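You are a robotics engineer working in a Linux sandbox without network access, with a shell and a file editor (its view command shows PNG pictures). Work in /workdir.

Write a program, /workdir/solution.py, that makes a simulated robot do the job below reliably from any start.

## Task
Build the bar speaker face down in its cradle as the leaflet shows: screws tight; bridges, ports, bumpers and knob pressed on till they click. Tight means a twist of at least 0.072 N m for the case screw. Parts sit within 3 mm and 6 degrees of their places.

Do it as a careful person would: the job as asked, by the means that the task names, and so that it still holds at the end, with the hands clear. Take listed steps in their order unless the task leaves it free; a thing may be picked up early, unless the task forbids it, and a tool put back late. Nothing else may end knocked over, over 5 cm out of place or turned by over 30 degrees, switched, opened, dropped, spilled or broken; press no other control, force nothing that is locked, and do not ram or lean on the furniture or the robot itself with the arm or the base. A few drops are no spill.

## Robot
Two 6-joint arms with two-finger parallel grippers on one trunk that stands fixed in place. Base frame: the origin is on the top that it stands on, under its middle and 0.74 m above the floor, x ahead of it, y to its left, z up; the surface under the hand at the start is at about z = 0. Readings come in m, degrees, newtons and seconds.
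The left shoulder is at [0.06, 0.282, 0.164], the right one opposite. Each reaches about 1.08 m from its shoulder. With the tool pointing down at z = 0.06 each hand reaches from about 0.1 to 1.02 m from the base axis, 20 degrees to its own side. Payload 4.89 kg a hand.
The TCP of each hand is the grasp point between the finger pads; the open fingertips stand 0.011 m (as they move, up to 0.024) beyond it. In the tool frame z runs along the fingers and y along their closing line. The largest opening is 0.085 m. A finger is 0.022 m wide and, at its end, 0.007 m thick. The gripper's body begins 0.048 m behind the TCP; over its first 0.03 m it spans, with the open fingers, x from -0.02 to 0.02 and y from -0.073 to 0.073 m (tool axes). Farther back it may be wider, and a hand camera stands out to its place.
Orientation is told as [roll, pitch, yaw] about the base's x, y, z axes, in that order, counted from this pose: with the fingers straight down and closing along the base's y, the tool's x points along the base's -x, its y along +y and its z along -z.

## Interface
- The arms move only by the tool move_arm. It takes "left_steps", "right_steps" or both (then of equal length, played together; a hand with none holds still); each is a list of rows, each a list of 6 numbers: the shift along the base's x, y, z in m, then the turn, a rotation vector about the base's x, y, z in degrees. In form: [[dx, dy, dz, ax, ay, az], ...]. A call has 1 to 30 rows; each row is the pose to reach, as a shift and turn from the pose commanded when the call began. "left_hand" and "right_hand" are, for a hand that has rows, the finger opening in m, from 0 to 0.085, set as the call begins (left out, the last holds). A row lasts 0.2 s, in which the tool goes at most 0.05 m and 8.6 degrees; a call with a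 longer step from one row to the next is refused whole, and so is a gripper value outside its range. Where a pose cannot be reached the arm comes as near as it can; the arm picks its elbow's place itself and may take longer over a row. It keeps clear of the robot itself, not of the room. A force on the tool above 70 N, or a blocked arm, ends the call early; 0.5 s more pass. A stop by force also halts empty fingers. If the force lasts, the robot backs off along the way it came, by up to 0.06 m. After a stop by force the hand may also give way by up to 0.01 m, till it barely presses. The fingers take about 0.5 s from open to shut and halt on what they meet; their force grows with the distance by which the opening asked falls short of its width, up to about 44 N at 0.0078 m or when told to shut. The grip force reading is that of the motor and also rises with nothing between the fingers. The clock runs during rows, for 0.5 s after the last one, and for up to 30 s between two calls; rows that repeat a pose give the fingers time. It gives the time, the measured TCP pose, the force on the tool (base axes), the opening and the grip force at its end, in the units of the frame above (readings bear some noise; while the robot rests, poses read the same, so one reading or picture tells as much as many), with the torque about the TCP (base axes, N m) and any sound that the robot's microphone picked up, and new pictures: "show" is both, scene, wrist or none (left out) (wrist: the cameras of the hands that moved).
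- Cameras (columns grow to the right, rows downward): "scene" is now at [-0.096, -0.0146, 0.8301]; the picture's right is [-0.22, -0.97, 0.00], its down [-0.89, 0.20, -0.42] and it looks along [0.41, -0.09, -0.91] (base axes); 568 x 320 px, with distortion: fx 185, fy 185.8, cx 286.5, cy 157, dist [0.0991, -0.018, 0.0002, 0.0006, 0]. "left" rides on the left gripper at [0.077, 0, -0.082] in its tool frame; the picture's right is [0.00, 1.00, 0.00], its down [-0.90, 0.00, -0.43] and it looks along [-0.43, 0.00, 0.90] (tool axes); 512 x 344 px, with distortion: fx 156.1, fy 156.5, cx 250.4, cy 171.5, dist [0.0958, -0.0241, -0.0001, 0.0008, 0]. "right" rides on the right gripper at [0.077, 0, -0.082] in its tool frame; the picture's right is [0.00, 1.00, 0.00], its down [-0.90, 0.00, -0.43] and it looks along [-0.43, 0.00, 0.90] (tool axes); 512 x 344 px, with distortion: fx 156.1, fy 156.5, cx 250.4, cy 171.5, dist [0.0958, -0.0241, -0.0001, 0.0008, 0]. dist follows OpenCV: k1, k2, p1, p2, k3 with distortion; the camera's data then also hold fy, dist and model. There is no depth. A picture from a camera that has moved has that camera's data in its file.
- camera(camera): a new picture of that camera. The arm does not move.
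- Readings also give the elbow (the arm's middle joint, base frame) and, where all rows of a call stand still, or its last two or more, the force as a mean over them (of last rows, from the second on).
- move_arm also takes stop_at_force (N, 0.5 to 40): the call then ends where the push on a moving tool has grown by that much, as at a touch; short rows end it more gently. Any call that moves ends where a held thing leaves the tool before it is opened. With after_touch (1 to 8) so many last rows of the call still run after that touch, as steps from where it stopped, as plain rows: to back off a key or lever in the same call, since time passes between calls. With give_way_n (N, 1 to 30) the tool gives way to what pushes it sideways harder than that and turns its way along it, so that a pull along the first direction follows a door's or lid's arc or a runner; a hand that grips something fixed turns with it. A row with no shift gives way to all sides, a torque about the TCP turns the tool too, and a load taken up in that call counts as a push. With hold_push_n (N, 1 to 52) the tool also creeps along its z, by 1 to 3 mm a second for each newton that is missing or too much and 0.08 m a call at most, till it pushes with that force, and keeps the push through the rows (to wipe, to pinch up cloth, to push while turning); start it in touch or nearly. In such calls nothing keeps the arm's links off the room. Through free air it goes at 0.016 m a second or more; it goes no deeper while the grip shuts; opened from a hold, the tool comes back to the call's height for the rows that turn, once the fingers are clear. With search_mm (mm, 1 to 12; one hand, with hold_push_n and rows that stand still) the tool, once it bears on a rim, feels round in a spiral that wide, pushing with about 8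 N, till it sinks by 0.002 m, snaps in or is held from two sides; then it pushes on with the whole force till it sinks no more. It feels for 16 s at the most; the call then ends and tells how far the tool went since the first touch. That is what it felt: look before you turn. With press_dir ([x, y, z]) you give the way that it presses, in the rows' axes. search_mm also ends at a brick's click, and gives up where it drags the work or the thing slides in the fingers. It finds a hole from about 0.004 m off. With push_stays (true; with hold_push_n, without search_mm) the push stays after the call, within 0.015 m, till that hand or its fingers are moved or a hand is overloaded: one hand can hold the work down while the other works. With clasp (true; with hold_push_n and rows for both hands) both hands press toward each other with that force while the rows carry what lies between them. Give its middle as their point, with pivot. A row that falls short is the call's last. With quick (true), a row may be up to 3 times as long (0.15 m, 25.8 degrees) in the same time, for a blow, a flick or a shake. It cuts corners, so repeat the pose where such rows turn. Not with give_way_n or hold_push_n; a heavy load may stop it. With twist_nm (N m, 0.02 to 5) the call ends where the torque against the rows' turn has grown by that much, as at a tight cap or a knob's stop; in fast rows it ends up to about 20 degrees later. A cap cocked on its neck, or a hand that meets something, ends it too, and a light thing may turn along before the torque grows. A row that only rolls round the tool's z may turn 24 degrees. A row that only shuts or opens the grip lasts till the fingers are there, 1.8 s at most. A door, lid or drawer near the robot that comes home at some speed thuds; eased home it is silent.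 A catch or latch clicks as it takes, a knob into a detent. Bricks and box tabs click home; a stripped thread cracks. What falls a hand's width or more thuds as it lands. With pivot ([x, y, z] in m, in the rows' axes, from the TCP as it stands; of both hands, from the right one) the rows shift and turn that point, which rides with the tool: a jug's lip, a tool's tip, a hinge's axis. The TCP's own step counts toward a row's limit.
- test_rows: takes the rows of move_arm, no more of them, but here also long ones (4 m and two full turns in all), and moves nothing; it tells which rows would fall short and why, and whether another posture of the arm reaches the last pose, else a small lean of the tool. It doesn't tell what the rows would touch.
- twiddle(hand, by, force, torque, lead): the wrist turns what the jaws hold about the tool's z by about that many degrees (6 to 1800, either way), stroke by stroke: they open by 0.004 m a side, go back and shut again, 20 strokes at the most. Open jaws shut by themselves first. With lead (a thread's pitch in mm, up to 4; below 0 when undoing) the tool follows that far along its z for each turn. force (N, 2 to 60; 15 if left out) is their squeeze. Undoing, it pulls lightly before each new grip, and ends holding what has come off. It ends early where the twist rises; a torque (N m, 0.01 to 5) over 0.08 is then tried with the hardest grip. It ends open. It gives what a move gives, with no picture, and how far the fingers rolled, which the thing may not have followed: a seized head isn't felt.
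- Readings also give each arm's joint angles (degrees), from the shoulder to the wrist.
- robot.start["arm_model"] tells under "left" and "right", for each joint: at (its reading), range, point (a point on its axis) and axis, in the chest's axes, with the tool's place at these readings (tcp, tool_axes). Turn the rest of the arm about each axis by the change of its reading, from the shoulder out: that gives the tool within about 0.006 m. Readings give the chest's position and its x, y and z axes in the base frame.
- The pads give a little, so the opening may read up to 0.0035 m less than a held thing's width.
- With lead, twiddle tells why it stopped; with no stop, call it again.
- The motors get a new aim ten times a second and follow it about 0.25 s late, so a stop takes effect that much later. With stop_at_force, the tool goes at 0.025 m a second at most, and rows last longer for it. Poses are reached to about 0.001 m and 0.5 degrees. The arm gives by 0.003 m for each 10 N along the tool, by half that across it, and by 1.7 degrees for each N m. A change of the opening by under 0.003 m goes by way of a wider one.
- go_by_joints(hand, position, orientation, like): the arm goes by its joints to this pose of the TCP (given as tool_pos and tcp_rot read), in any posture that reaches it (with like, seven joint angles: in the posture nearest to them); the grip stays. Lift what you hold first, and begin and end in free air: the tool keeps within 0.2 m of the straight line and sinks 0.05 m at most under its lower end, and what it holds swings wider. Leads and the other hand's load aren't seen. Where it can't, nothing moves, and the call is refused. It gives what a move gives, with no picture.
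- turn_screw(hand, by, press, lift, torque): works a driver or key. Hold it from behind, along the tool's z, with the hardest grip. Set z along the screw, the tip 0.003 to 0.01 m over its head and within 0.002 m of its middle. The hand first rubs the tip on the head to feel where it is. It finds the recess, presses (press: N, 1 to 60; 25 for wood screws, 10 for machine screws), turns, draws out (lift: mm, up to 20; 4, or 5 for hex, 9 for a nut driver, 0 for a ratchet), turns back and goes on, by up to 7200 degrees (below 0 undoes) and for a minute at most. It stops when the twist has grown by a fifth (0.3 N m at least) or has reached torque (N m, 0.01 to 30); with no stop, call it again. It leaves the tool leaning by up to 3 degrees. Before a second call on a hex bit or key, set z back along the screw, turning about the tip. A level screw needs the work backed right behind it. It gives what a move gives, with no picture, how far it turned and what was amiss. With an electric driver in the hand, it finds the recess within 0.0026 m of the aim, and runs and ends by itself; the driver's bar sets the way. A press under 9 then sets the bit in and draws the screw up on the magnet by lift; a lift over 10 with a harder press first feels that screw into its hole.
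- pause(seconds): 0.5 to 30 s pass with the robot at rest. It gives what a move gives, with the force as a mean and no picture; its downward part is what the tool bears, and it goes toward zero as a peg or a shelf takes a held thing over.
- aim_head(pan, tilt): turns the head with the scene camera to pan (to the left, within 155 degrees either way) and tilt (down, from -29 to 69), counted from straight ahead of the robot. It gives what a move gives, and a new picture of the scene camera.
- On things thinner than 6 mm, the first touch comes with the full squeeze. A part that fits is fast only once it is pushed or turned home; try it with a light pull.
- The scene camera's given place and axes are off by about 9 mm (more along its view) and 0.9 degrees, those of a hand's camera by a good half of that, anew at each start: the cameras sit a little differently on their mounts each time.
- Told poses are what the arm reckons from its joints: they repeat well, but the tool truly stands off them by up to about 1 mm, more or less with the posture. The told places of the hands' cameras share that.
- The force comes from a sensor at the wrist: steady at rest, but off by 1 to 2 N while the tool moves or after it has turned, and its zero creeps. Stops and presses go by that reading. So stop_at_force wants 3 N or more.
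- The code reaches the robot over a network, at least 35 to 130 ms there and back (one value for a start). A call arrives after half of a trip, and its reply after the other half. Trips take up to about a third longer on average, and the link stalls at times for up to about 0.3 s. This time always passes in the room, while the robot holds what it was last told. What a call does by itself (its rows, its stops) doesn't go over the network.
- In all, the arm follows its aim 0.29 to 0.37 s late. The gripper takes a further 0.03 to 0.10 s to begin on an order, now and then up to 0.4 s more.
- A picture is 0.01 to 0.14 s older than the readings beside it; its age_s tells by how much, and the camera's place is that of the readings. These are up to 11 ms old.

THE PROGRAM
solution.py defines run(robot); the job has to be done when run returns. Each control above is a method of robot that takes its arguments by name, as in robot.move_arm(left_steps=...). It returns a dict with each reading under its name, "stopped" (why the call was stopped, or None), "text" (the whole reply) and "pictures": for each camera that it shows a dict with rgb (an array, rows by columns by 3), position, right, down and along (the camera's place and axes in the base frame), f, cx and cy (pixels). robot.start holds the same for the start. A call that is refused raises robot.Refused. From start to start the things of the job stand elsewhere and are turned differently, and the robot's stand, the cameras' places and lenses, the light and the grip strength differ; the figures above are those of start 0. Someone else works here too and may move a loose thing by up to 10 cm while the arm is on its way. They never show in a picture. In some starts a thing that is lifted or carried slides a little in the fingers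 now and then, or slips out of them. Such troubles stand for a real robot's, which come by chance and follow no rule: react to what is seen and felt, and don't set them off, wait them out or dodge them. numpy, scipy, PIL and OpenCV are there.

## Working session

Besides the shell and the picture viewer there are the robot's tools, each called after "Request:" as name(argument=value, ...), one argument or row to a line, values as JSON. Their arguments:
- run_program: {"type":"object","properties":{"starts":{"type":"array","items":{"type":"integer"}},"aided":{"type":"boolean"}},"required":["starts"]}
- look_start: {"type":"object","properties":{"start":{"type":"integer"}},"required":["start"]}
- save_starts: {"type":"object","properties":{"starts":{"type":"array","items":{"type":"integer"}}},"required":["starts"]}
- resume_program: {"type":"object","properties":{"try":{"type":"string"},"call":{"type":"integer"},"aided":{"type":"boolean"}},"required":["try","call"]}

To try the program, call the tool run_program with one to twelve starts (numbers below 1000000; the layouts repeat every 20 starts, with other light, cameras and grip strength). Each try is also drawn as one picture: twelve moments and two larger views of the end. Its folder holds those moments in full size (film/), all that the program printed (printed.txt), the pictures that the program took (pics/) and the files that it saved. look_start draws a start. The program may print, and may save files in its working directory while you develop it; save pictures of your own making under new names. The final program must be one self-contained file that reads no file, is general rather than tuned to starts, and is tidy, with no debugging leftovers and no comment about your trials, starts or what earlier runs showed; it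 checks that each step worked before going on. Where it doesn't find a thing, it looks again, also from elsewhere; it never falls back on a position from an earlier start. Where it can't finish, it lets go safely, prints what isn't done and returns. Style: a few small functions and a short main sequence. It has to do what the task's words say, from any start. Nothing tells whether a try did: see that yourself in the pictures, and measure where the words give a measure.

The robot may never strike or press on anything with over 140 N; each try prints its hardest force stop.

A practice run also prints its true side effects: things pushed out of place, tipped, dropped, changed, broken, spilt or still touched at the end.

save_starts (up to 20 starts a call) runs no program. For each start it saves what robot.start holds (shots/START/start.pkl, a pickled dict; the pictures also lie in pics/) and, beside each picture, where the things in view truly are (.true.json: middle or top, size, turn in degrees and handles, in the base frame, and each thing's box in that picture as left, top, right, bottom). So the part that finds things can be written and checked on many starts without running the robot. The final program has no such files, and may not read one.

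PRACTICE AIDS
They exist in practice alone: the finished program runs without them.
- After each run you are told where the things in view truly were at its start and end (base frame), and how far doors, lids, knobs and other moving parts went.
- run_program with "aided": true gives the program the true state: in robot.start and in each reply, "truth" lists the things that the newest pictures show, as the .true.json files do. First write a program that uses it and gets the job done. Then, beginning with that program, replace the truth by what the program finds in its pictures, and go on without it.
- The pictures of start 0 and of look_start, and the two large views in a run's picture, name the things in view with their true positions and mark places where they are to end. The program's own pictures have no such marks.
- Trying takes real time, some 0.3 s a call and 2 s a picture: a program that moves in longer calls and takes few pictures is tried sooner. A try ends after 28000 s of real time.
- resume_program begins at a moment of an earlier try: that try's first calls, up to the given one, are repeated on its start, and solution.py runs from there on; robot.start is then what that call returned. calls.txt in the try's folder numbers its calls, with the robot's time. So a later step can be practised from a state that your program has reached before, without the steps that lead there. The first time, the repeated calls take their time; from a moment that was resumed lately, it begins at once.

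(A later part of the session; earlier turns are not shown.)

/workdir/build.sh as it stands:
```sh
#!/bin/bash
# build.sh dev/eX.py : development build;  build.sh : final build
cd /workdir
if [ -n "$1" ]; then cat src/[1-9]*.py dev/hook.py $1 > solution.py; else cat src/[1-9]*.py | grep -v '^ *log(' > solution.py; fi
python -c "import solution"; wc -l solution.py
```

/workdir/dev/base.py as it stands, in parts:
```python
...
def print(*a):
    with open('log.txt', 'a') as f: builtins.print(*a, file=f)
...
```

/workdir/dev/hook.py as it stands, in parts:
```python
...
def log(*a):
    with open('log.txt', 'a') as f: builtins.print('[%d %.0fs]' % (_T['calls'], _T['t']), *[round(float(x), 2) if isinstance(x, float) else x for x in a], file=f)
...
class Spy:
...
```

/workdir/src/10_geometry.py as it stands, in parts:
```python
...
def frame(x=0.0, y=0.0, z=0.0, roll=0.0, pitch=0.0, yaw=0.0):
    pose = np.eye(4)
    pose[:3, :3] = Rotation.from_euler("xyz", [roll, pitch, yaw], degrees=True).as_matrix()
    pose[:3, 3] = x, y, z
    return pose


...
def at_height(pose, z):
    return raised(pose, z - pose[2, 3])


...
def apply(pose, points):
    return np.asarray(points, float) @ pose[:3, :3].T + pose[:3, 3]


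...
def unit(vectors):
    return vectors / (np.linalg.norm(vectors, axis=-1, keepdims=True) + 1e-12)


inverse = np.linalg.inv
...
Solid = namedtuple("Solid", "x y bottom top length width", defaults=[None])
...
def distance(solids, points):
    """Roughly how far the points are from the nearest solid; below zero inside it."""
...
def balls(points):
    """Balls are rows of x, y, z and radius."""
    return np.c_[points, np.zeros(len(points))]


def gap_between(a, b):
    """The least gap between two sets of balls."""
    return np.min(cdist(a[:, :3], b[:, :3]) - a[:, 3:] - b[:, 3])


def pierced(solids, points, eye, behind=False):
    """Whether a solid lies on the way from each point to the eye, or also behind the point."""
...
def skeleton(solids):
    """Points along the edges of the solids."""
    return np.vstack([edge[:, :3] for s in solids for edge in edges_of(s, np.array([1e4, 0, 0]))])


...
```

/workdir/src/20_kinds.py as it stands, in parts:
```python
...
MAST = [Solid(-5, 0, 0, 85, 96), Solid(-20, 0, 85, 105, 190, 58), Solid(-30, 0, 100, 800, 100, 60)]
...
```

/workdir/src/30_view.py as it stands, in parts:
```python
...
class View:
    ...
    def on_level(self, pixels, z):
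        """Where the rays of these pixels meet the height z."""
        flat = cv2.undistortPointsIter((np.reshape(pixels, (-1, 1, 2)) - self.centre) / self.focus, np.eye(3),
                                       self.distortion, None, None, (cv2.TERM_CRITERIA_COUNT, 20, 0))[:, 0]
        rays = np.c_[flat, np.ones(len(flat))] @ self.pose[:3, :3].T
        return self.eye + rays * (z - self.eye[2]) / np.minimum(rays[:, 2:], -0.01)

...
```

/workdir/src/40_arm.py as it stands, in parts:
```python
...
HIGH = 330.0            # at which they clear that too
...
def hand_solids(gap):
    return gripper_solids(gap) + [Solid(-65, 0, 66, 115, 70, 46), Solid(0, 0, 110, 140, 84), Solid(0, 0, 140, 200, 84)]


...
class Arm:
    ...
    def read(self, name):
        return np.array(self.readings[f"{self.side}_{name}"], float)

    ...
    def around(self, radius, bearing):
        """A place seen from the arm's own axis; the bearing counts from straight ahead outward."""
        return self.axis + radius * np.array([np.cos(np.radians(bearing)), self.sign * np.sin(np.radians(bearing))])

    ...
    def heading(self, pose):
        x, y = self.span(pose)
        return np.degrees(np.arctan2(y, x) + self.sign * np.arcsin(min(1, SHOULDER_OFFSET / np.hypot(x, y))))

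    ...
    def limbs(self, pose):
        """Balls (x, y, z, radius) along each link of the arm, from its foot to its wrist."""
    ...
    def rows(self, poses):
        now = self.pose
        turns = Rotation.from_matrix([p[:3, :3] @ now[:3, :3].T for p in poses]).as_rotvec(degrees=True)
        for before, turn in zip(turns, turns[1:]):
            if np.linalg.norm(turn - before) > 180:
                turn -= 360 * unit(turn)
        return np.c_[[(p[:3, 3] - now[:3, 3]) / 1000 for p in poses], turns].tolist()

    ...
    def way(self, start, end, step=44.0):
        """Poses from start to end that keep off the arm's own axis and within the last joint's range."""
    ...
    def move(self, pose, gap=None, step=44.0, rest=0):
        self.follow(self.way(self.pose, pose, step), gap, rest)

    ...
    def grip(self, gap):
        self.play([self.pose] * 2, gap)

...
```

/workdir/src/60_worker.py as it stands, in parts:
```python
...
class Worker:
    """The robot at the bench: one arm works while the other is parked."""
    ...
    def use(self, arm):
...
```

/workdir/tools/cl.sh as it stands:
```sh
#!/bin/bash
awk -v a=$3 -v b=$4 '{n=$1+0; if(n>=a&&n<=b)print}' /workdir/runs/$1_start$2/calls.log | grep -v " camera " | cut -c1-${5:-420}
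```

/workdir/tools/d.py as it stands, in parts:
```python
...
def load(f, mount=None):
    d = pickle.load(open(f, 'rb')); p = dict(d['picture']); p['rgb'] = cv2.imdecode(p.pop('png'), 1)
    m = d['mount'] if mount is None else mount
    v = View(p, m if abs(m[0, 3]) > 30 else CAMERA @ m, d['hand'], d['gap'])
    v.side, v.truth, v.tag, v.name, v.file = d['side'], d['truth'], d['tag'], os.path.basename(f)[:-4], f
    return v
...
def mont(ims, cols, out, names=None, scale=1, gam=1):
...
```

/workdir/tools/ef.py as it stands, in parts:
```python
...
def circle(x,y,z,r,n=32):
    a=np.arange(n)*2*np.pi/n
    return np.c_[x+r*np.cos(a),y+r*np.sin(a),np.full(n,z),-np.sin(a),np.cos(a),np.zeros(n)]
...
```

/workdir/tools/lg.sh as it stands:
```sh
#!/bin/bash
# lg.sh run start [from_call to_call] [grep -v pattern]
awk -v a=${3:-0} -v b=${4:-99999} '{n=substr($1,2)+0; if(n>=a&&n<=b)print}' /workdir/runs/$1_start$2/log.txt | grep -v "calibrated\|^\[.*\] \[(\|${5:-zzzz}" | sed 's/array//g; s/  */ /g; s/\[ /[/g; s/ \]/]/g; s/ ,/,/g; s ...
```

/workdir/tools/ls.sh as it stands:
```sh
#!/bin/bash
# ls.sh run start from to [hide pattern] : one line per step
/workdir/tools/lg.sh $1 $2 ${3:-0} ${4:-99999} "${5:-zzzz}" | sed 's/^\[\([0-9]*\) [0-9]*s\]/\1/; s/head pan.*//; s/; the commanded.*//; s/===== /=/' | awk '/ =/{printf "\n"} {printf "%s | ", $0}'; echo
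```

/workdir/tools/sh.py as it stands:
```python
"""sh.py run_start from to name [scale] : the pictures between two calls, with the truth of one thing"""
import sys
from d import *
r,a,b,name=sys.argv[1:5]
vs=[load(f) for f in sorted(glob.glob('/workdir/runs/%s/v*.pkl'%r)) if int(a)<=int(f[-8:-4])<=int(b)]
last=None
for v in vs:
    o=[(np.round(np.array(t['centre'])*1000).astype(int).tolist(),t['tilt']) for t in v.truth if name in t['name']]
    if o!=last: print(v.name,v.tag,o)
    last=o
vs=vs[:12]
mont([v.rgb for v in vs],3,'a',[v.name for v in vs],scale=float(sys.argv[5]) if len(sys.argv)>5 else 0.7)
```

View /workdir/v/a.png

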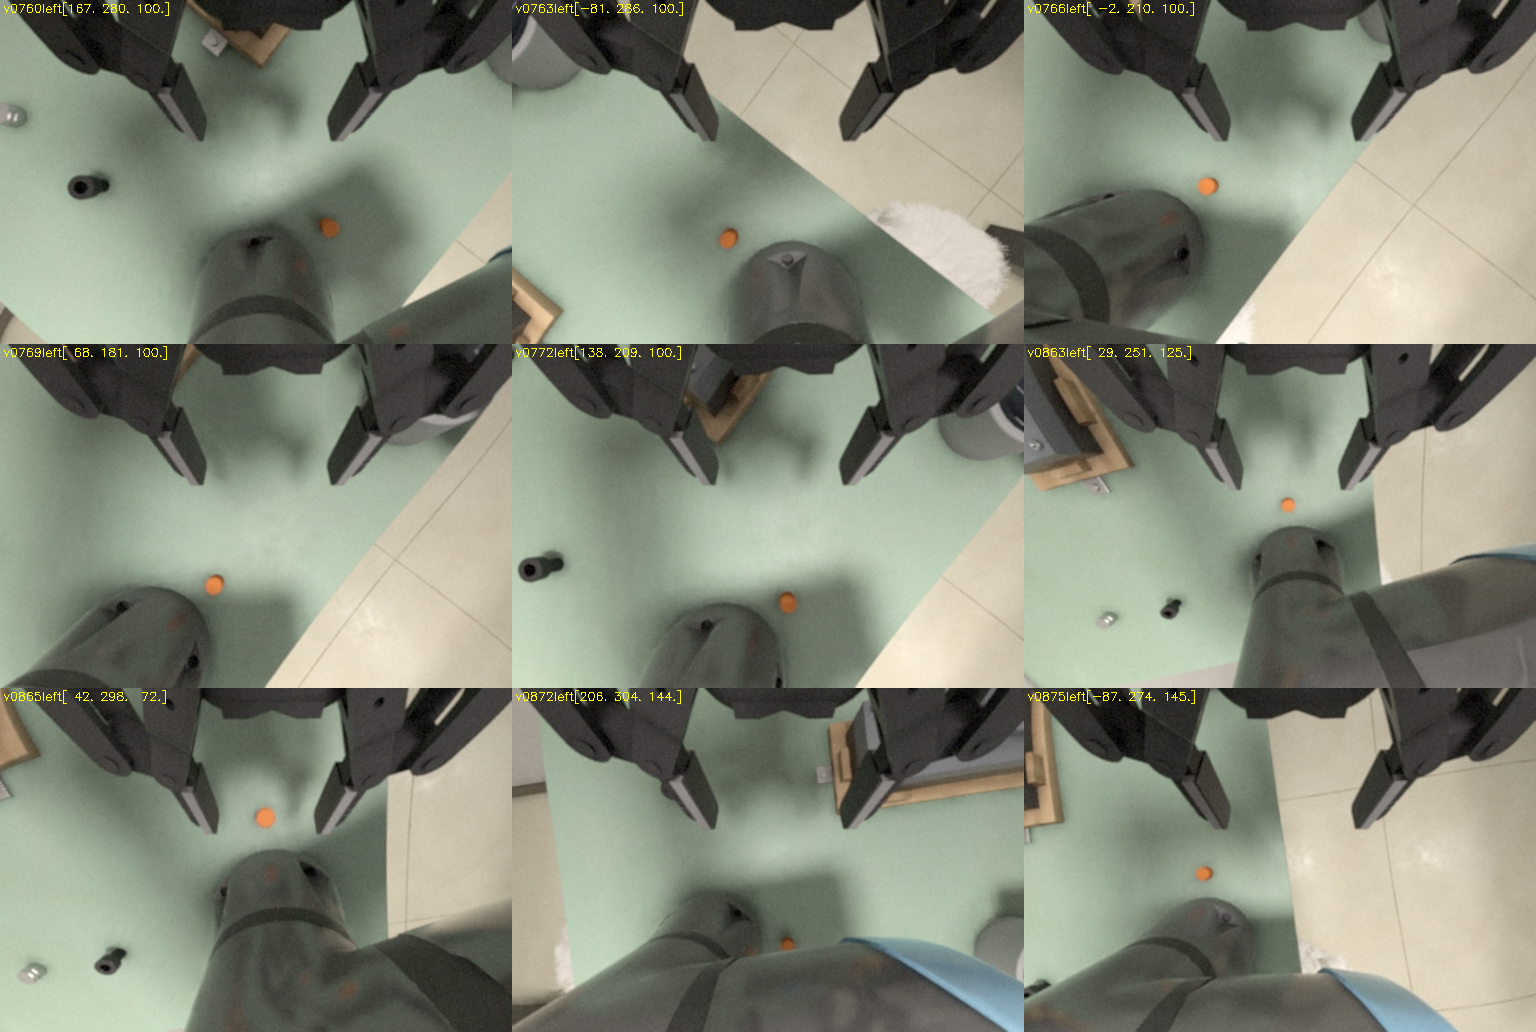

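```bash
cd /workdir; cat > dev/e24.py <<'EOF'

def first_bad(arm, pre, poses, vals):
    txt = arm.robot.test_rows(**{f"{arm.side}_steps": arm.rows(pre + poses)})["text"]
    m = re.search(r"\(row (\d+): ([^;]*); short by ([0-9.]+)", txt)
    if not m: return '  ok '
    i = int(m.group(1)) - 1 - len(pre)
    if i < 0: return ' pre '
    return '%4d%s' % (vals[i] + float(m.group(3)) * 1000, 'B' if 'body' in m.group(2) else 'O' if 'other' in m.group(2) else 'S' if 'itself' in m.group(2) else '?')

def run(robot):
    try:
        worker = Worker(Spy(robot))
        for arm in worker.arms:
            for pose in (at_height(arm.pose, HIGH), at_height(arm.hub, HIGH), arm.parked): arm.move(pose)
        for arm in worker.arms[::-1]:
            arm.move(arm.hub); arm.grip(0)
            log(arm.side, 'fingertip radius by bearing (rows) and height')
            zs = [3, 15, 30, 45, 60, 75, 90, 105]
            log(zs)
            for bearing in range(-120, 91, 15 if arm.side == 'left' else 30):
                yaw = arm.sign * bearing
                P = lambda r, z: frame(*arm.around(r, bearing), z, 0, 60, yaw) @ frame(0, 0, 24.3)
                pre = arm.way(arm.pose, P(200, 150))[::-3][::-1]
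                rs = np.arange(140, 59, -4)
                log(bearing, *[first_bad(arm, pre, [P(r, z + 10) for r in rs], rs) for z in zs])
            if arm.side == 'left':
                log('mast: fingertip radius about the origin')
                for bearing in range(-30, 121, 15):
                    P = lambda r, z: frame(yaw=bearing) @ frame(r, 0, z, 0, 60, 0) @ frame(0, 0, 24.3)
                    pre = arm.way(arm.pose, P(200, 150))[::-3][::-1][-8:]
                    rs = np.arange(130, 29, -5)
                    log(bearing, *[first_bad(arm, pre, [P(r, z + 10) for r in rs], rs) for z in zs + [150, 250]])
            arm.move(arm.parked)
    except Exception: log('CRASH', traceback.format_exc())
EOF
./build.sh dev/e24.py
```

```text
1735 solution.py
```

Request:
run_program(
  starts=[139],
  aided=true,
)

```text
start 139: the program ran to its end; ended at 64 s after 306 calls; force stops 0; side effects: none; picture: runs/031_start139/film.png
truly, at the start (base frame, m): front housing middle [0.427, 0.061, 0.022], turned -88.0 degrees; steel mesh disc middle [0.424, 0.549, 0.003], turned 151.0 degrees; bar driver middle [0.191, 0.482, 0.012], turned -152.0 degrees; steel mesh disc middle [0.239, 0.374, 0.003], turned 95.0 degrees; bar driver middle [0.123, 0.114, 0.012], turned -93.0 degrees; blue cell pack middle [0.407, 0.292, 0.01], turned -93.0 degrees; sound board middle [0.153, 0.283, 0.024], turned 133.0 degrees; rear shell middle [0.371, -0.296, 0.019], turned 0.0 degrees; driver bridge middle [0.577, 0.359, 0.004], turned 174.0 degrees; driver bridge middle [0.531, 0.424, 0.004], turned 153.0 degrees; case screw middle [0.461, -0.434, 0.01], turned -95.0 degrees; bass port middle [0.504, 0.283, 0.011], turned -140.0 degrees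; rubber bumper middle [0.045, 0.31, 0.006], turned 49.0 degrees; bass port middle [0.29, 0.44, 0.011], turned -17.0 degrees; rubber bumper middle [0.293, 0.492, 0.006], turned 103.0 degrees; ribbed knob middle [0.414, 0.436, 0.008], turned -151.0 degrees
truly, at the end (base frame, m): front housing middle [0.427, 0.061, 0.022], turned -88.0 degrees; steel mesh disc middle [0.424, 0.549, 0.003], turned 151.0 degrees; bar driver middle [0.191, 0.482, 0.012], turned -152.0 degrees; steel mesh disc middle [0.239, 0.374, 0.003], turned 95.0 degrees; bar driver middle [0.123, 0.114, 0.012], turned -93.0 degrees; blue cell pack middle [0.407, 0.292, 0.01], turned -93.0 degrees; sound board middle [0.153, 0.283, 0.024], turned 133.0 degrees; rear shell middle [0.371, -0.296, 0.019], turned 0.0 degrees; driver bridge middle [0.577, 0.359, 0.004], turned 174.0 degrees; driver bridge middle [0.531, 0.424, 0.004], turned 153.0 degrees; bass port middle [0.504, 0.283, 0.011], turned -140.0 degrees; rubber bumper middle [0.045, 0.31, 0.006], turned 49.0 degrees; bass port middle [0.29, 0.44, 0.011], turned -17.0 degrees; rubber bumper middle [0.293, 0.492, 0.006], turned 103.0 degrees; ribbed knob middle [0.414, 0.436, 0.008], turned -151.0 degrees; medium coil middle [0.28, -0.875, 0.011], turned -90.0 degrees
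```

```bash
cd /workdir; sed 's/^\[[^]]*\] //' runs/031*/log.txt
```

```text
left fingertip radius by bearing (rows) and height
[3, 15, 30, 45, 60, 75, 90, 105]
-120  pre   pre   pre   pre   pre   pre   pre   pre 
-105  pre   pre   pre   pre   pre   pre   pre   pre 
-90   87B  104B  104B  104B  101B   93B   82B   88B
-75   86B  103B  103B  103B   99B   90B   82B   88B
-60   93B  110B  110B  110B  106B   97B   82B   88B
-45   92B  109B  109B  109B  105B   97B   82B   88B
-30   85B  102B  102B  102B   98B   89B   82B   88B
-15   85B  101B  101B  101B   97B   74B   82B   88B
0   93B  109B  109B  109B  105B   72B   82B   88B
15   93B  109B  109B  109B  105B   71B   82B   88B
30   86B  103B  103B  103B   98B   85B   82B   88B
45   87B  104B  104B  104B  104B   97B   82B   88B
60   93B  110B  110B  110B  110B  101B   82B   88B
75   92B  109B  109B  109B  109B  101B   82B   88B
90   86B  102B  102B  102B  102B   95B   82B   88B
mast: fingertip radius about the origin
-30   52B   59B   58B   49B   39B   37B   ok    ok    ok    ok 
-15   52B   59B   58B   49B   39B   37B   ok    ok    ok    ok 
0   52B   59B   58B   49B   39B   37B   ok    ok    ok    ok 
15   52B   59B   58B   49B   39B   37B   ok    ok    ok    ok 
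30   52B   59B   58B   49B   39B   37B   ok    ok    ok    ok 
45  107B   92B   71B   49B   39B   37B   ok    ok    ok    ok 
60  pre   pre   pre   pre   pre   pre   pre   pre   pre   pre 
75  pre   pre   pre   pre   pre   pre   pre   pre   pre   pre 
90  pre   pre   pre   pre   pre   pre   pre   pre   pre   pre 
105  pre   pre   pre   pre   pre   pre   pre   pre   pre   pre 
120  241B  230B  217B  206B  195B  184B  172B  159B   ok    ok 
right fingertip radius by bearing (rows) and height
[3, 15, 30, 45, 60, 75, 90, 105]
-120  pre   pre   pre   pre   pre   pre   pre   pre 
-90   87B  104B  104B  104B  101B   93B   82B   88B
-60   93B  109B  109B  109B  106B   97B   81B   87B
-30   84B  101B  101B  101B   97B   88B   81B   87B
0   91B  108B  108B  108B  104B   70B   81B   87B
30   85B  102B  102B  102B   98B   84B   81B   87B
60   92B  109B  109B  109B  109B  100B   81B   87B
90   85B  102B  102B  102B  102B   94B   81B   87B
```

```bash
cd /workdir; cat > dev/e25.py <<'EOF'

def run(robot):
    try:
        worker = Worker(robot); rng = np.random.default_rng(1); out = []
        for arm in worker.arms:
            for pose in (at_height(arm.pose, HIGH), at_height(arm.hub, HIGH), arm.parked): arm.move(pose)
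        for arm, gap, n in [(worker.arms[1], 30, 900), (worker.arms[1], 85, 700), (worker.arms[0], 30, 700), (worker.arms[0], 85, 500)]:
            arm.move(arm.hub); arm.grip(gap); k = 0
            while k < n:
                c = np.array([(60, 420.), (0, 0)][int(rng.random() < 0.4)])
                b = rng.uniform(-150, 90) if c[1] else rng.uniform(-100, 100); u = np.array([np.cos(np.radians(b)), np.sin(np.radians(b))])
                z = rng.choice([28, 35, 45, 75, 100, 125, 145, 200]); pitch = rng.choice([-25, -18, 0, 0, 20, 32, 45, 60]); yaw = rng.uniform(-180, 180)
                line = [frame(*(c + u * r), z, 0, pitch, yaw) for r in np.linspace(260 if c[1] else 220, 70 if c[1] else 30, 20)]
                line = list(itertools.takewhile(arm.in_range, line))
                if len(line) < 6: continue
                way = arm.way(arm.pose, at_height(line[0], 200)); pre = way[::-(len(way) // 9 + 1)][::-1]
                txt = robot.test_rows(**{f"{arm.side}_steps": arm.rows(pre + line)})["text"]
                out.append((arm.side, gap, len(pre), np.array(line), txt)); k += 1
            arm.move(arm.parked)
        pickle.dump(out, open('probe.pk', 'wb'))
    except Exception: log('CRASH', traceback.format_exc())
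EOF
./build.sh dev/e25.py
```

```text
1722 solution.py
```

Request:
run_program(
  starts=[139],
  aided=true,
)

```text
start 139: the program ran to its end; ended at 313 s after 2818 calls; force stops 0; side effects: none; picture: runs/032_start139/film.png
truly, at the start (base frame, m): front housing middle [0.427, 0.061, 0.022], turned -88.0 degrees; steel mesh disc middle [0.424, 0.549, 0.003], turned 151.0 degrees; bar driver middle [0.191, 0.482, 0.012], turned -152.0 degrees; steel mesh disc middle [0.239, 0.374, 0.003], turned 95.0 degrees; bar driver middle [0.123, 0.114, 0.012], turned -93.0 degrees; blue cell pack middle [0.407, 0.292, 0.01], turned -93.0 degrees; sound board middle [0.153, 0.283, 0.024], turned 133.0 degrees; rear shell middle [0.371, -0.296, 0.019], turned 0.0 degrees; driver bridge middle [0.577, 0.359, 0.004], turned 174.0 degrees; driver bridge middle [0.531, 0.424, 0.004], turned 153.0 degrees; case screw middle [0.461, -0.434, 0.01], turned -95.0 degrees; bass port middle [0.504, 0.283, 0.011], turned -140.0 degrees; rubber bumper middle [0.045, 0.31, 0.006], turned 49.0 degrees; bass port middle [0.29, 0.44, 0.011], turned -17.0 degrees; rubber bumper middle [0.293, 0.492, 0.006], turned 103.0 degrees; ribbed knob middle [0.414, 0.436, 0.008], turned -151.0 degrees
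truly, at the end (base frame, m): front housing middle [0.427, 0.061, 0.022], turned -88.0 degrees; steel mesh disc middle [0.424, 0.549, 0.003], turned 151.0 degrees; bar driver middle [0.191, 0.482, 0.012], turned -152.0 degrees; steel mesh disc middle [0.239, 0.374, 0.003], turned 95.0 degrees; bar driver middle [0.123, 0.114, 0.012], turned -93.0 degrees; blue cell pack middle [0.407, 0.292, 0.01], turned -93.0 degrees; sound board middle [0.153, 0.283, 0.024], turned 133.0 degrees; rear shell middle [0.371, -0.296, 0.019], turned 0.0 degrees; driver bridge middle [0.577, 0.359, 0.004], turned 174.0 degrees; driver bridge middle [0.531, 0.424, 0.004], turned 153.0 degrees; bass port middle [0.504, 0.283, 0.011], turned -140.0 degrees; rubber bumper middle [0.045, 0.31, 0.006], turned 49.0 degrees; bass port middle [0.29, 0.44, 0.011], turned -17.0 degrees; rubber bumper middle [0.293, 0.492, 0.006], turned 103.0 degrees; ribbed knob middle [0.414, 0.436, 0.008], turned -151.0 degrees; medium coil middle [0.28, -0.875, 0.011], turned -90.0 degrees
```

```bash
cd /workdir/tools; python sh.py 030_start137 213 234 mesh 0.8
```

```text
v0215 look_again [([88, 101, 3], 0), ([289, 132, 18], 0)]
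v0225 look_from [([54, 62, 3], 0), ([289, 132, 18], 0)]
```

View /workdir/v/a.png

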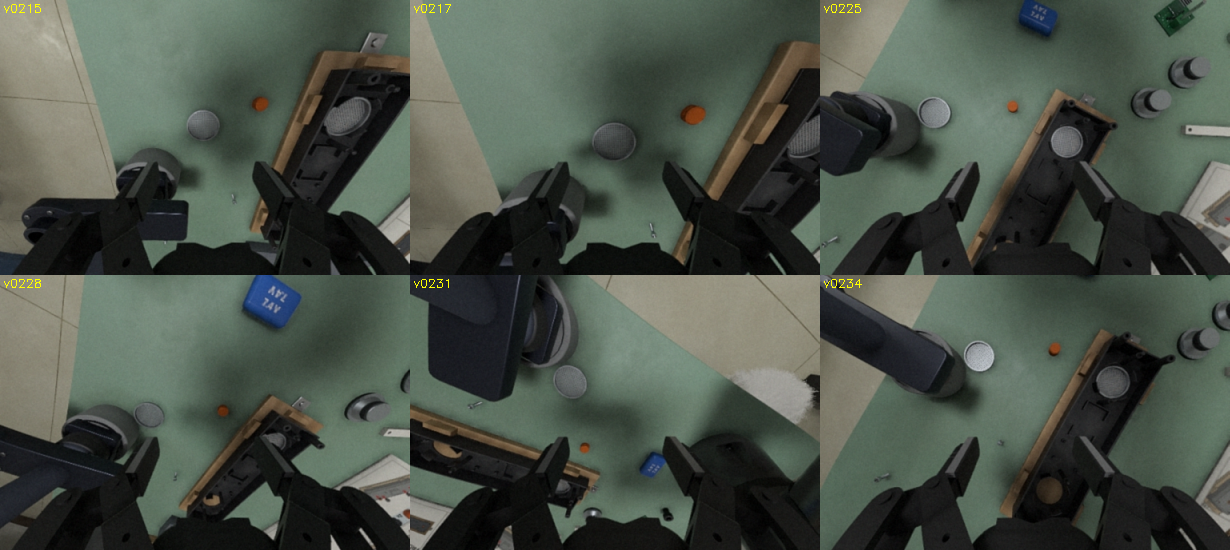

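```bash
cd /workdir/tools; cat > t8.py <<'EOF'
from d import *
from collections import defaultdict
D = pickle.load(open(glob.glob('/workdir/runs/032*/probe.pk')[0], 'rb'))
class R: start = {}
w = Worker(R); A = {a.side: a for a in w.arms}
def parts(arm, pose, gap):
    hs = hand_solids(gap); L = arm.limbs(pose)
    P = dict(body=hs[:1], fing=hs[1:4] + hs[5:8], knuck=[hs[4], hs[8]], cam=hs[9:10], neck=hs[10:])
    P = {k: balls(apply(pose, skeleton(v))) for k, v in P.items()}
    P['wrist'] = np.vstack([L[4, 4:], *L[5:]])
    other = [a for a in w.arms if a is not arm][0]; O = other.limbs(other.parked)
    T = dict(col=L[0], sh=L[1], up=L[2], ocol=O[0], osh=O[1], oup=O[2], orest=np.vstack(O[3:5]))
    g = {(k, t): gap_between(p, q) for k, p in P.items() for t, q in T.items()}
    P['arm'] = np.vstack([L[2], L[3], L[4, :4]])
    for t in ('ocol', 'osh', 'oup', 'orest'): g['arm', t] = gap_between(P['arm'], T[t])
    for i, s in enumerate(MAST + [Solid(60, 420, 32, 85, 220)]):
        for k, p in P.items():
            if i < len(MAST) or k != 'arm': g[k, 'M%d' % i] = np.min(distance([s], p[:, :3]) - p[:, 3])
    return g
B = []; OK = []
for side, gap, n, line, txt in D:
    m = re.search(r"\(row (\d+): ([^;]*); short by ([0-9.]+)", txt)
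    if not m: OK.append((side, gap, line[-1])); continue
    i = int(m.group(1)) - 1 - n
    if i < 1 or 'meet' not in m.group(2): continue
    p = line[i].copy(); p[:3, 3] += unit(line[i - 1][:3, 3] - line[i][:3, 3]) * float(m.group(3)) * 1000
    B.append((side, gap, p, m.group(2)))
print(len(B), len(OK))
if __name__ == '__main__':
    S = defaultdict(list)
    for side, gap, p, why in B:
        g = parts(A[side], p, gap); k = min(g, key=g.get); S[k].append(g[k])
    for k in sorted(S, key=lambda k: k[::-1]):
        if len(S[k]) > 3: print(k, len(S[k]), np.percentile(S[k], [0, 10, 50, 90, 100]).round())
EOF
python t8.py; python - <<'EOF'
from d import *
vs = [load('/workdir/runs/030_start137/v0%d.pkl' % i) for i in (215, 225, 228, 231, 234)] + [load('/workdir/runs/030_start139/v0863.pkl')]
ims = []
for v in vs:
    im = (255 * (v.rgb / 255) ** 0.7).astype(np.uint8).copy()
    px = np.moveaxis(np.mgrid[:344, :512][::-1], 0, -1).reshape(-1, 2)
    for s, c in zip(MAST + [Solid(60, 420, 0, 100, 150)], [(255,0,0), (255,255,0), (0,255,255), (255,0,255)]):
        m = pierced([s], v.on_level(px, 0), v.eye).reshape(344, 512)
        cv2.drawContours(im, cv2.findContours(np.uint8(m), 0, 1)[0], -1, c)
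    ims.append(im)
mont(ims, 3, 'a', scale=0.9)
EOF
```

```text
1917 442
('body', 'M0') 78 [-23. -16. -11.  -4.   5.]
('cam', 'M0') 4 [-25. -23. -15. -10. -10.]
('fing', 'M0') 61 [-14. -12.  -8.  11.  49.]
('knuck', 'M0') 9 [-10.  -7.  -5.   3.   7.]
('body', 'M1') 98 [-10. -10.  -9.   5.  10.]
('cam', 'M1') 13 [-9. -9. -1.  7.  9.]
('fing', 'M1') 48 [-10. -10. -10.  -9.   6.]
('knuck', 'M1') 14 [-10. -10. -10.  20.  24.]
('arm', 'M2') 103 [-60. -35.  -5.  14.  27.]
('body', 'M2') 130 [-30. -29. -22. -12.  -7.]
('cam', 'M2') 117 [-30. -29. -22. -13.   7.]
('fing', 'M2') 42 [-27. -25. -12.  -7.  -6.]
('knuck', 'M2') 21 [-30. -30. -18. -13.  -9.]
('neck', 'M2') 13 [-30. -29. -23. -12.  -8.]
('wrist', 'M2') 632 [-74. -60. -32. -10.  22.]
('body', 'M3') 86 [-23. -20. -13.   4.  32.]
('fing', 'M3') 151 [-18. -11.  -6.   9.  32.]
('knuck', 'M3') 42 [-16. -14.  -9.   4.   9.]
('fing', 'col') 9 [15. 18. 21. 23. 24.]
('body', 'ocol') 28 [ 1.  5. 13. 23. 31.]
('cam', 'ocol') 24 [-4. -1.  6. 13. 15.]
('fing', 'ocol') 17 [12. 14. 18. 27. 27.]
('neck', 'ocol') 5 [17. 17. 19. 29. 30.]
('body', 'osh') 9 [10. 10. 15. 23. 28.]
('cam', 'osh') 12 [-6. -5.  8. 15. 19.]
('fing', 'osh') 13 [ 3. 10. 25. 28. 29.]
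('knuck', 'osh') 5 [14. 14. 20. 25. 27.]
('cam', 'oup') 7 [-6. -5.  1.  5.  5.]
('wrist', 'oup') 4 [-13.  -8.   4.   6.   6.]
('body', 'sh') 9 [ 4.  6. 12. 14. 14.]
('cam', 'sh') 34 [-5. -2.  6. 11. 23.]
('fing', 'sh') 52 [ 0. 10. 18. 27. 30.]
('knuck', 'sh') 10 [14. 17. 22. 26. 28.]
```

View /workdir/v/a.png

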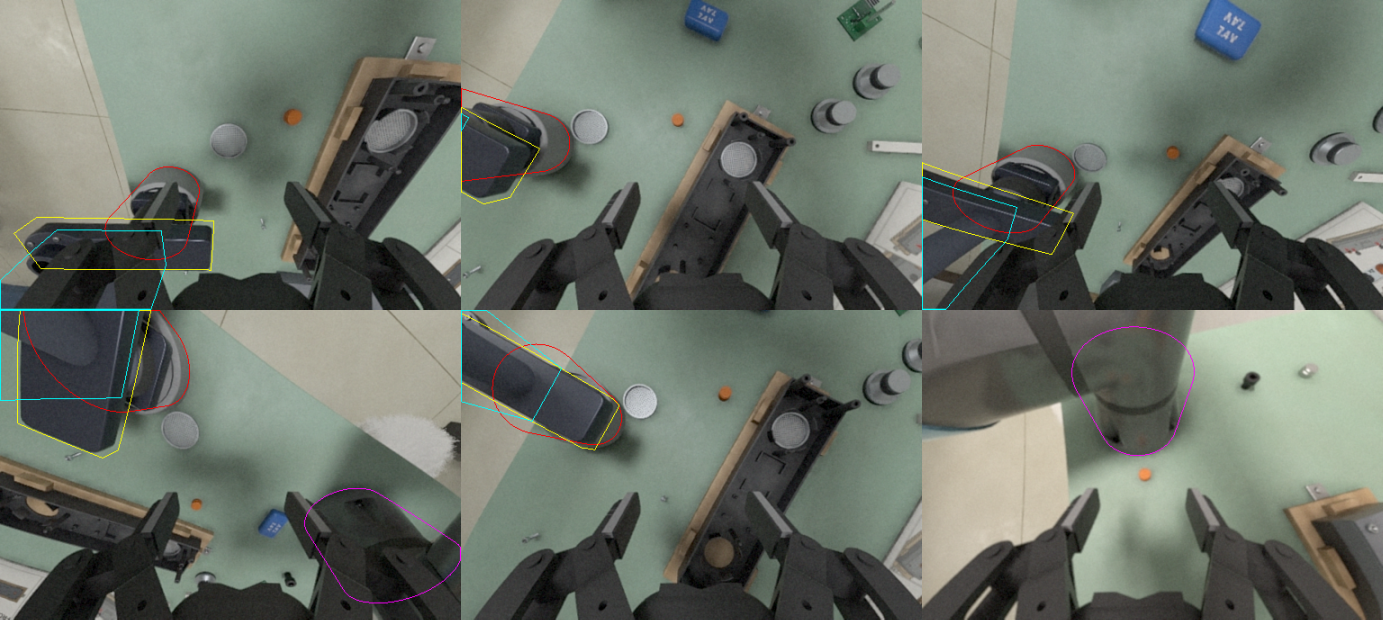

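```bash
cd /workdir/tools; cat > t9.py <<'EOF'
from t8 import *
import matplotlib; matplotlib.use('Agg'); import matplotlib.pyplot as plt
# free space: all hand points at reachable boundary poses, in the frame of the left arm's turning column
pts = []
for side, gap, p, why in B + [(*o, '') for o in OK]:
    h = A['left'].heading(p if side == 'left' else A['left'].parked)
    hs = hand_solids(gap)
    for j, ss in enumerate([hs[1:4] + hs[5:8], hs[9:10]]):
        q = apply(inverse(frame(60, 420, yaw=h)) @ p, skeleton(ss)); pts.append(np.c_[q, np.full(len(q), j)])
pts = np.vstack(pts); pts = pts[np.hypot(*pts[:, :2].T) < 260]
fig, ax = plt.subplots(2, 4, figsize=(15, 8))
for a, (lo, hi) in zip(ax.flat, [(0, 28), (35, 60), (75, 90), (90, 110), (110, 140), (140, 200), (200, 235), (235, 260)]):
    q = pts[(pts[:, 2] > lo) & (pts[:, 2] < hi)]
    a.scatter(q[:, 0], q[:, 1], s=1, c=np.where(q[:, 3], 'r', 'b')); a.set_title('%d-%d' % (lo, hi)); a.set_xlim(-170, 170); a.set_ylim(-240, 140); a.set_aspect(1)
    for r in (60, 85, 110): a.add_patch(plt.Circle((0, 0), r, fill=False, lw=0.5))
plt.tight_layout(); plt.savefig('/workdir/v/a.png', dpi=80)
EOF
python t9.py
```

```text
1917 442Traceback (most recent call last):
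  File "/workdir/tools/t9.py", line 2, in <module>
    import matplotlib; matplotlib.use('Agg'); import matplotlib.pyplot as plt
    ^^^^^^^^^^^^^^^^^
ModuleNotFoundError: No module named 'matplotlib'
```

View /workdir/v/a.png

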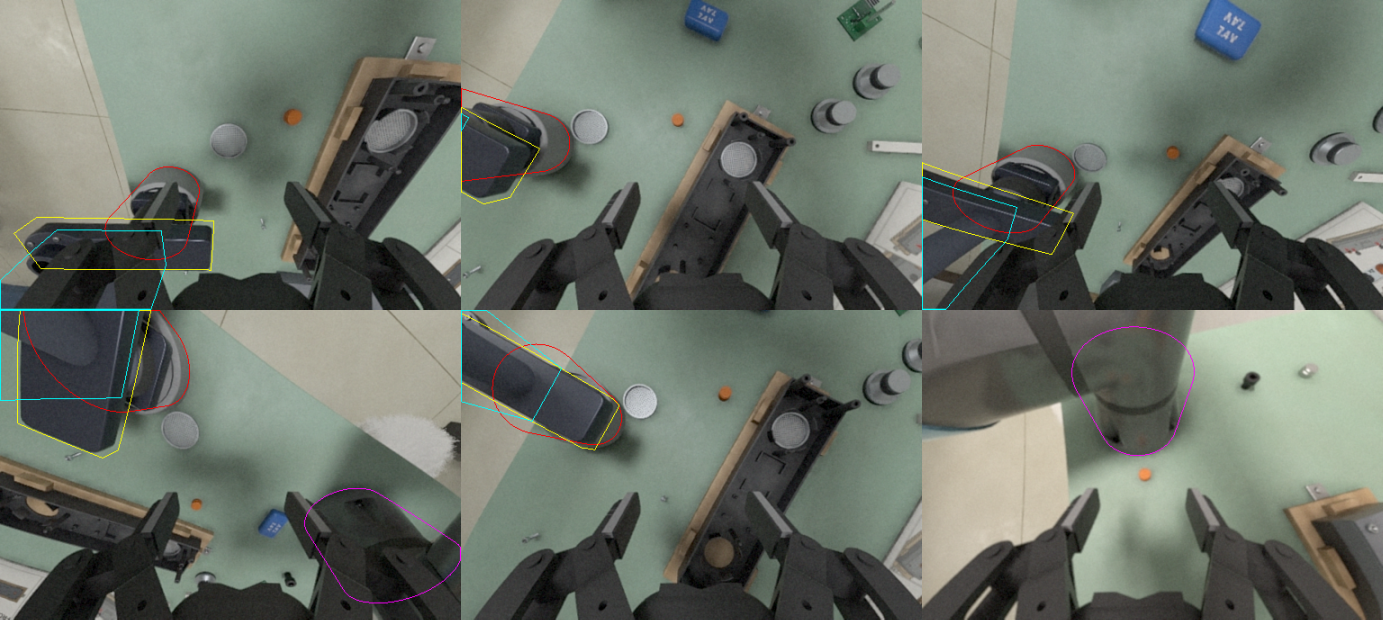

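```bash
cd /workdir/tools; python - <<'EOF'
s = open('t9.py').read()
s = s.replace("import matplotlib; matplotlib.use('Agg'); import matplotlib.pyplot as plt\n", "")
s = s[:s.index('fig, ax')] + '''
ims = []; Z = [(0, 28), (35, 60), (75, 90), (90, 110), (110, 140), (140, 200), (200, 235), (235, 260)]
for lo, hi in Z:
    im = np.full((330, 300, 3), 40, np.uint8); q = pts[(pts[:, 2] > lo) & (pts[:, 2] < hi)]
    for x, y, _, j in q: cv2.circle(im, (int(x + 130), int(120 - y)), 1, (255, 90, 90) if j else (120, 160, 255), -1)
    for r in (60, 85, 110): cv2.circle(im, (130, 120), r, (255, 255, 255))
    ims.append(im)
mont(ims, 4, 'a', Z, scale=0.85)
'''
open('t9.py', 'w').write(s)
EOF
python t9.py
```

```text
1917 442
```

View /workdir/v/a.png

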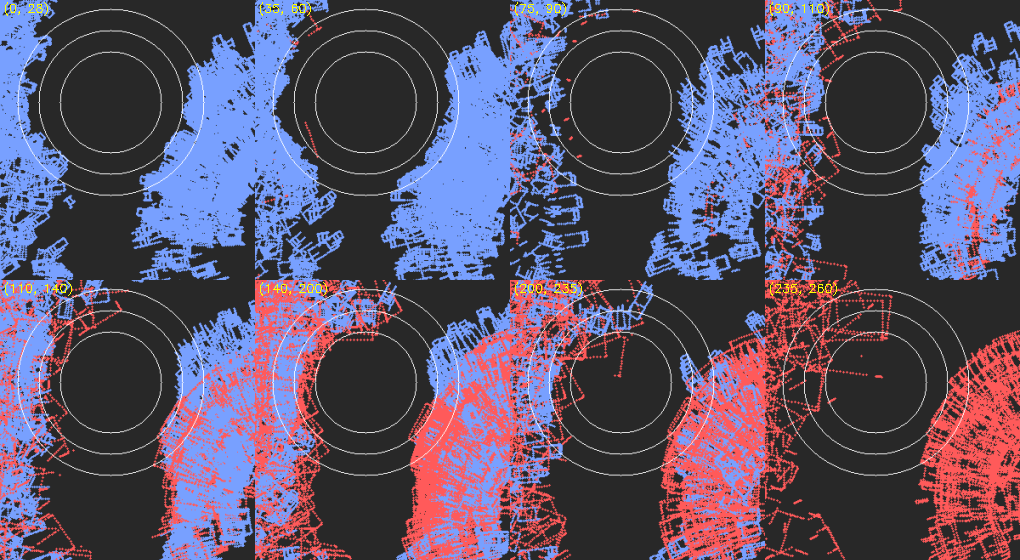

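```bash
cd /workdir; tools/ls.sh 030 137 111 180; tools/cl.sh 030 137 124 139 200; grep -h -A1 "at seat" runs/030*/log.txt | grep -c . ; for s in 130 131 132 133 134 135 136 138 139; do grep -m1 -A2 "at seat" runs/030_start$s/log.txt | cut -c1-90 | tr '\n' ' '; echo; done
```

```text
111 half front housing 1.06 [443.65 28.58 0.] [0. -0. -92.48] | 111 half rear shell 1.12 [398.29 -277.2 0.] [0. -0. -2.49] | 
111 =install front housing | 113 hold front housing [444. 29.] left cost 8.5 [-0. -92.] True | 114 seen front housing [-0.37 -0.46 0.05] sup 0.86 | 116 seen front housing [-0.03 -0.03 -0.05] sup 0.91 | 120 gripped 42.8 34.4 | 121 in hand ([0.3 0.1 -0.6 0.5 0.1] 0.94) | 124 at seat ([1.4 -0.3 -2. 1.7 -0.1] 0.26) 34.4 -90.0 | 126 touch [0.07 0.82 16.6] 0 | 133 pressed 15 5.2 | 133 top 5.2 0 | 139 TROUBLE the front housing does not sit in its place | 
139 =install front housing | 139 LOST front housing [443.24 28.09] [289.54 24.71 54.3] 33.6 | 152 half front housing 0.98 [298.49 19.82 18.1] [8.97 -0.03 -87.99] | 154 hold front housing [298. 20.] left cost 7.6 [-0. -88.] True | 155 seen front housing [0.28 -0.28 -0.04] sup 0.81 | 157 seen front housing [0.15 -0.34 0.03] sup 0.75 | 161 gripped 43.3 34.6 | 162 in hand ([0.4 0.1 -0.2 -0. -0.3] 0.82) | 165 at seat ([0.2 0. -0.4 0.2 -0.4] 0.9) 43.3 -90.0 | 167 touch [0.37 -0.24 0.71] 0 | 173 top 0.0 0 | 
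174 =install mesh disc | 176 hold mesh disc [191. 427.] left cost 31.3 [45. 8.] False | 177 seen mesh disc [-0.87 -0.19 -0.01] sup 0.94 | 179 seen mesh disc [0.03 0.45 -0.01] sup 0.96 | 
125 166.8 l  feel_down<lower {'steps': 2, 'stop_at_force': 6} [0.2898,0.0252,0.0825]|[-0.2,-0.4,-90.1]|F[0.0,0.2,-0.4]|M[-0.02,0.0,-0.01]|gap0.0344|G0.0|stopped in row 1 (left hand): the held thing le
126 170.8 l  feel_down<lower {'steps': 25, 'stop_at_force': 4} [0.2898,0.0249,0.0543]|[-0.1,-0.4,-90.0]|F[-0.6,0.1,1.4]|M[-0.05,-0.06,-0.01]|gap0.0344|G0.0|stopped in row 17 (left hand): TOUCH
127 172.1 l  grip<let_go {'steps': 2, 'hand': 0.047} [0.2898,0.0249,0.0543]|[-0.1,-0.4,-90.1]|F[-0.1,0.0,0.1]|mean force: [-0.05,0.07,0.22]|M[-0.01,-0.03,0.0]|gap0.0472|G0.1
128 173.4 l  let_go<install {'steps': 3} [0.2901,0.0246,0.0995]|[-0.1,-0.1,-90.1]|F[-0.1,0.1,-0.5]|M[-0.01,-0.03,-0.01]|gap0.0472|G0.1
129 174.4 l  feel<press_home {'steps': 1} [0.2894,0.05,0.0992]|[-0.1,-0.2,-90.1]|F[-0.2,0.0,0.2]|M[-0.02,-0.04,-0.01]|gap0.0472|G0.1
130 175.9 l  grip<feel {'steps': 2, 'hand': 0.0} [0.2895,0.0502,0.0989]|[-0.1,-0.1,-90.0]|F[-0.2,-0.3,0.0]|mean force: [-0.08,-0.31,-0.22]|M[0.01,-0.05,-0.01]|gap0.0|G32.7
131 179.3 l  feel_down<feel {'steps': 13, 'stop_at_force': 6} [0.2896,0.0495,0.0448]|[0.3,0.1,-90.0]|F[-0.2,0.8,0.6]|M[-0.08,0.0,0.02]|gap0.0|G32.8
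132 180.5 l  feel_down<feel {'steps': 6, 'stop_at_force': 4} [0.2898,0.0494,0.0445]|[0.3,0.1,-90.0]|F[-0.1,0.2,0.8]|M[-0.01,0.01,-0.01]|gap0.0|G33.2|stopped in row 3 (left hand): TOUCH
133 182.0 l  press<press_home {'steps': 4, 'hold_push_n': 15, 'press_dir': [0, 0, -1]} [0.2902,0.0493,0.044]|[0.4,0.1,-90.1]|F[-2.9,2.7,14.0]|mean force: [-2.63,2.28,12.07]|M[0.03,0.03,-0.01]|gap0.0|G
134 182.9 l  press_home<install {'steps': 1} [0.2897,0.0494,0.0588]|[0.3,0.1,-90.0]|F[0.2,-0.1,-0.4]|M[0.02,0.03,-0.01]|gap0.0|G32.6
135 182.9 l test_rows <genexpr><can_follow {'steps': 4} every row is in reach
136 184.8 l  travel<take_back {'steps': 5, 'hand': 0.049} [0.2898,0.0253,0.0994]|[-0.5,-0.4,-90.1]|F[-0.1,0.0,0.0]|M[0.01,-0.02,0.01]|gap0.0489|G0.1
137 186.9 l  feel_down<take_back {'steps': 7, 'stop_at_force': 6} [0.2898,0.0246,0.0691]|[-0.1,-0.3,-90.1]|F[-0.2,-0.2,-0.3]|M[0.03,-0.02,0.0]|gap0.0489|G0.1
138 189.2 l  feel_down<take_back {'steps': 8, 'stop_at_force': 4} [0.2907,0.0249,0.0543]|[0.0,-0.7,-90.0]|F[-0.2,-0.2,0.2]|M[0.02,-0.05,-0.01]|gap0.0489|G0.2
139 190.6 l  grip<take_back {'steps': 2, 'hand': 0.034} [0.2896,0.0249,0.0543]|[0.0,-0.7,-90.0]|F[0.0,0.1,0.3]|mean force: [0.25,0.1,0.33]|M[-0.03,-0.01,0.0]|gap0.0336|G0.0
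452
[124 177s] at seat (array([ 0.5,  0.1, -2.4,  0.3,  0.1]), 0.82) 42.8 -90.0 [126 183s] touch [ 0.04 -0.49  1.78] 0 [132 193s] top 0.0 0 
[124 171s] at seat (array([-0.2,  0.1, -1.1,  0.2, -0.1]), 0.93) 42.8 -90.0 [126 177s] touch [ 0.36 -0.12  0.1 ] 0 [132 187s] top -0.1 0 
[124 175s] at seat (array([ 0.6,  0.1, -0.4,  0.4,  0.4]), 0.88) 43.2 -90.0 [126 182s] touch [-0.14 -0.1   0.2 ] 0 [132 192s] top 0.4 0 
[126 170s] at seat (array([ 0.5, -0.1, -0.3,  0.4,  0.1]), 0.98) 42.8 -90.0 [128 176s] touch [ 1.   -0.45 -0.  ] 0 [134 186s] top 0.0 0 
[124 175s] at seat (array([ 0.8,  0.2,  0.1,  0.5, -0.3]), 0.75) 43.2 -90.0 [126 181s] touch [ 0.01 -0.27 -0.39] 0 [132 191s] top -0.1 0 
[126 174s] at seat (array([-0.1,  0.1, -0.7,  0.1, -0.3]), 0.96) 43.2 -90.0 [128 181s] touch [ 0.38 -0.34  0.2 ] 0 [134 191s] top 0.1 0 
[124 168s] at seat (array([ 0.1, -0.1, -0.4,  0.2, -0. ]), 0.96) 42.8 -90.0 [126 174s] touch [-0.22 -0.35  0.4 ] 0 [132 183s] top 0.0 0 
[128 173s] at seat (array([ 0.5, -0. , -1. ,  0.4, -0.2]), 0.88) 42.8 -90.0 [130 180s] touch [-0.52 -0.01  0.  ] 0 [136 190s] top -0.3 0 
[124 171s] at seat (array([ 0.5, -0.1, -0.9,  0.4, -0. ]), 0.94) 42.9 -90.0 [126 177s] touch [ 0.26 -0.26  0.3 ] 0 [132 187s] top 0.2 0 
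```

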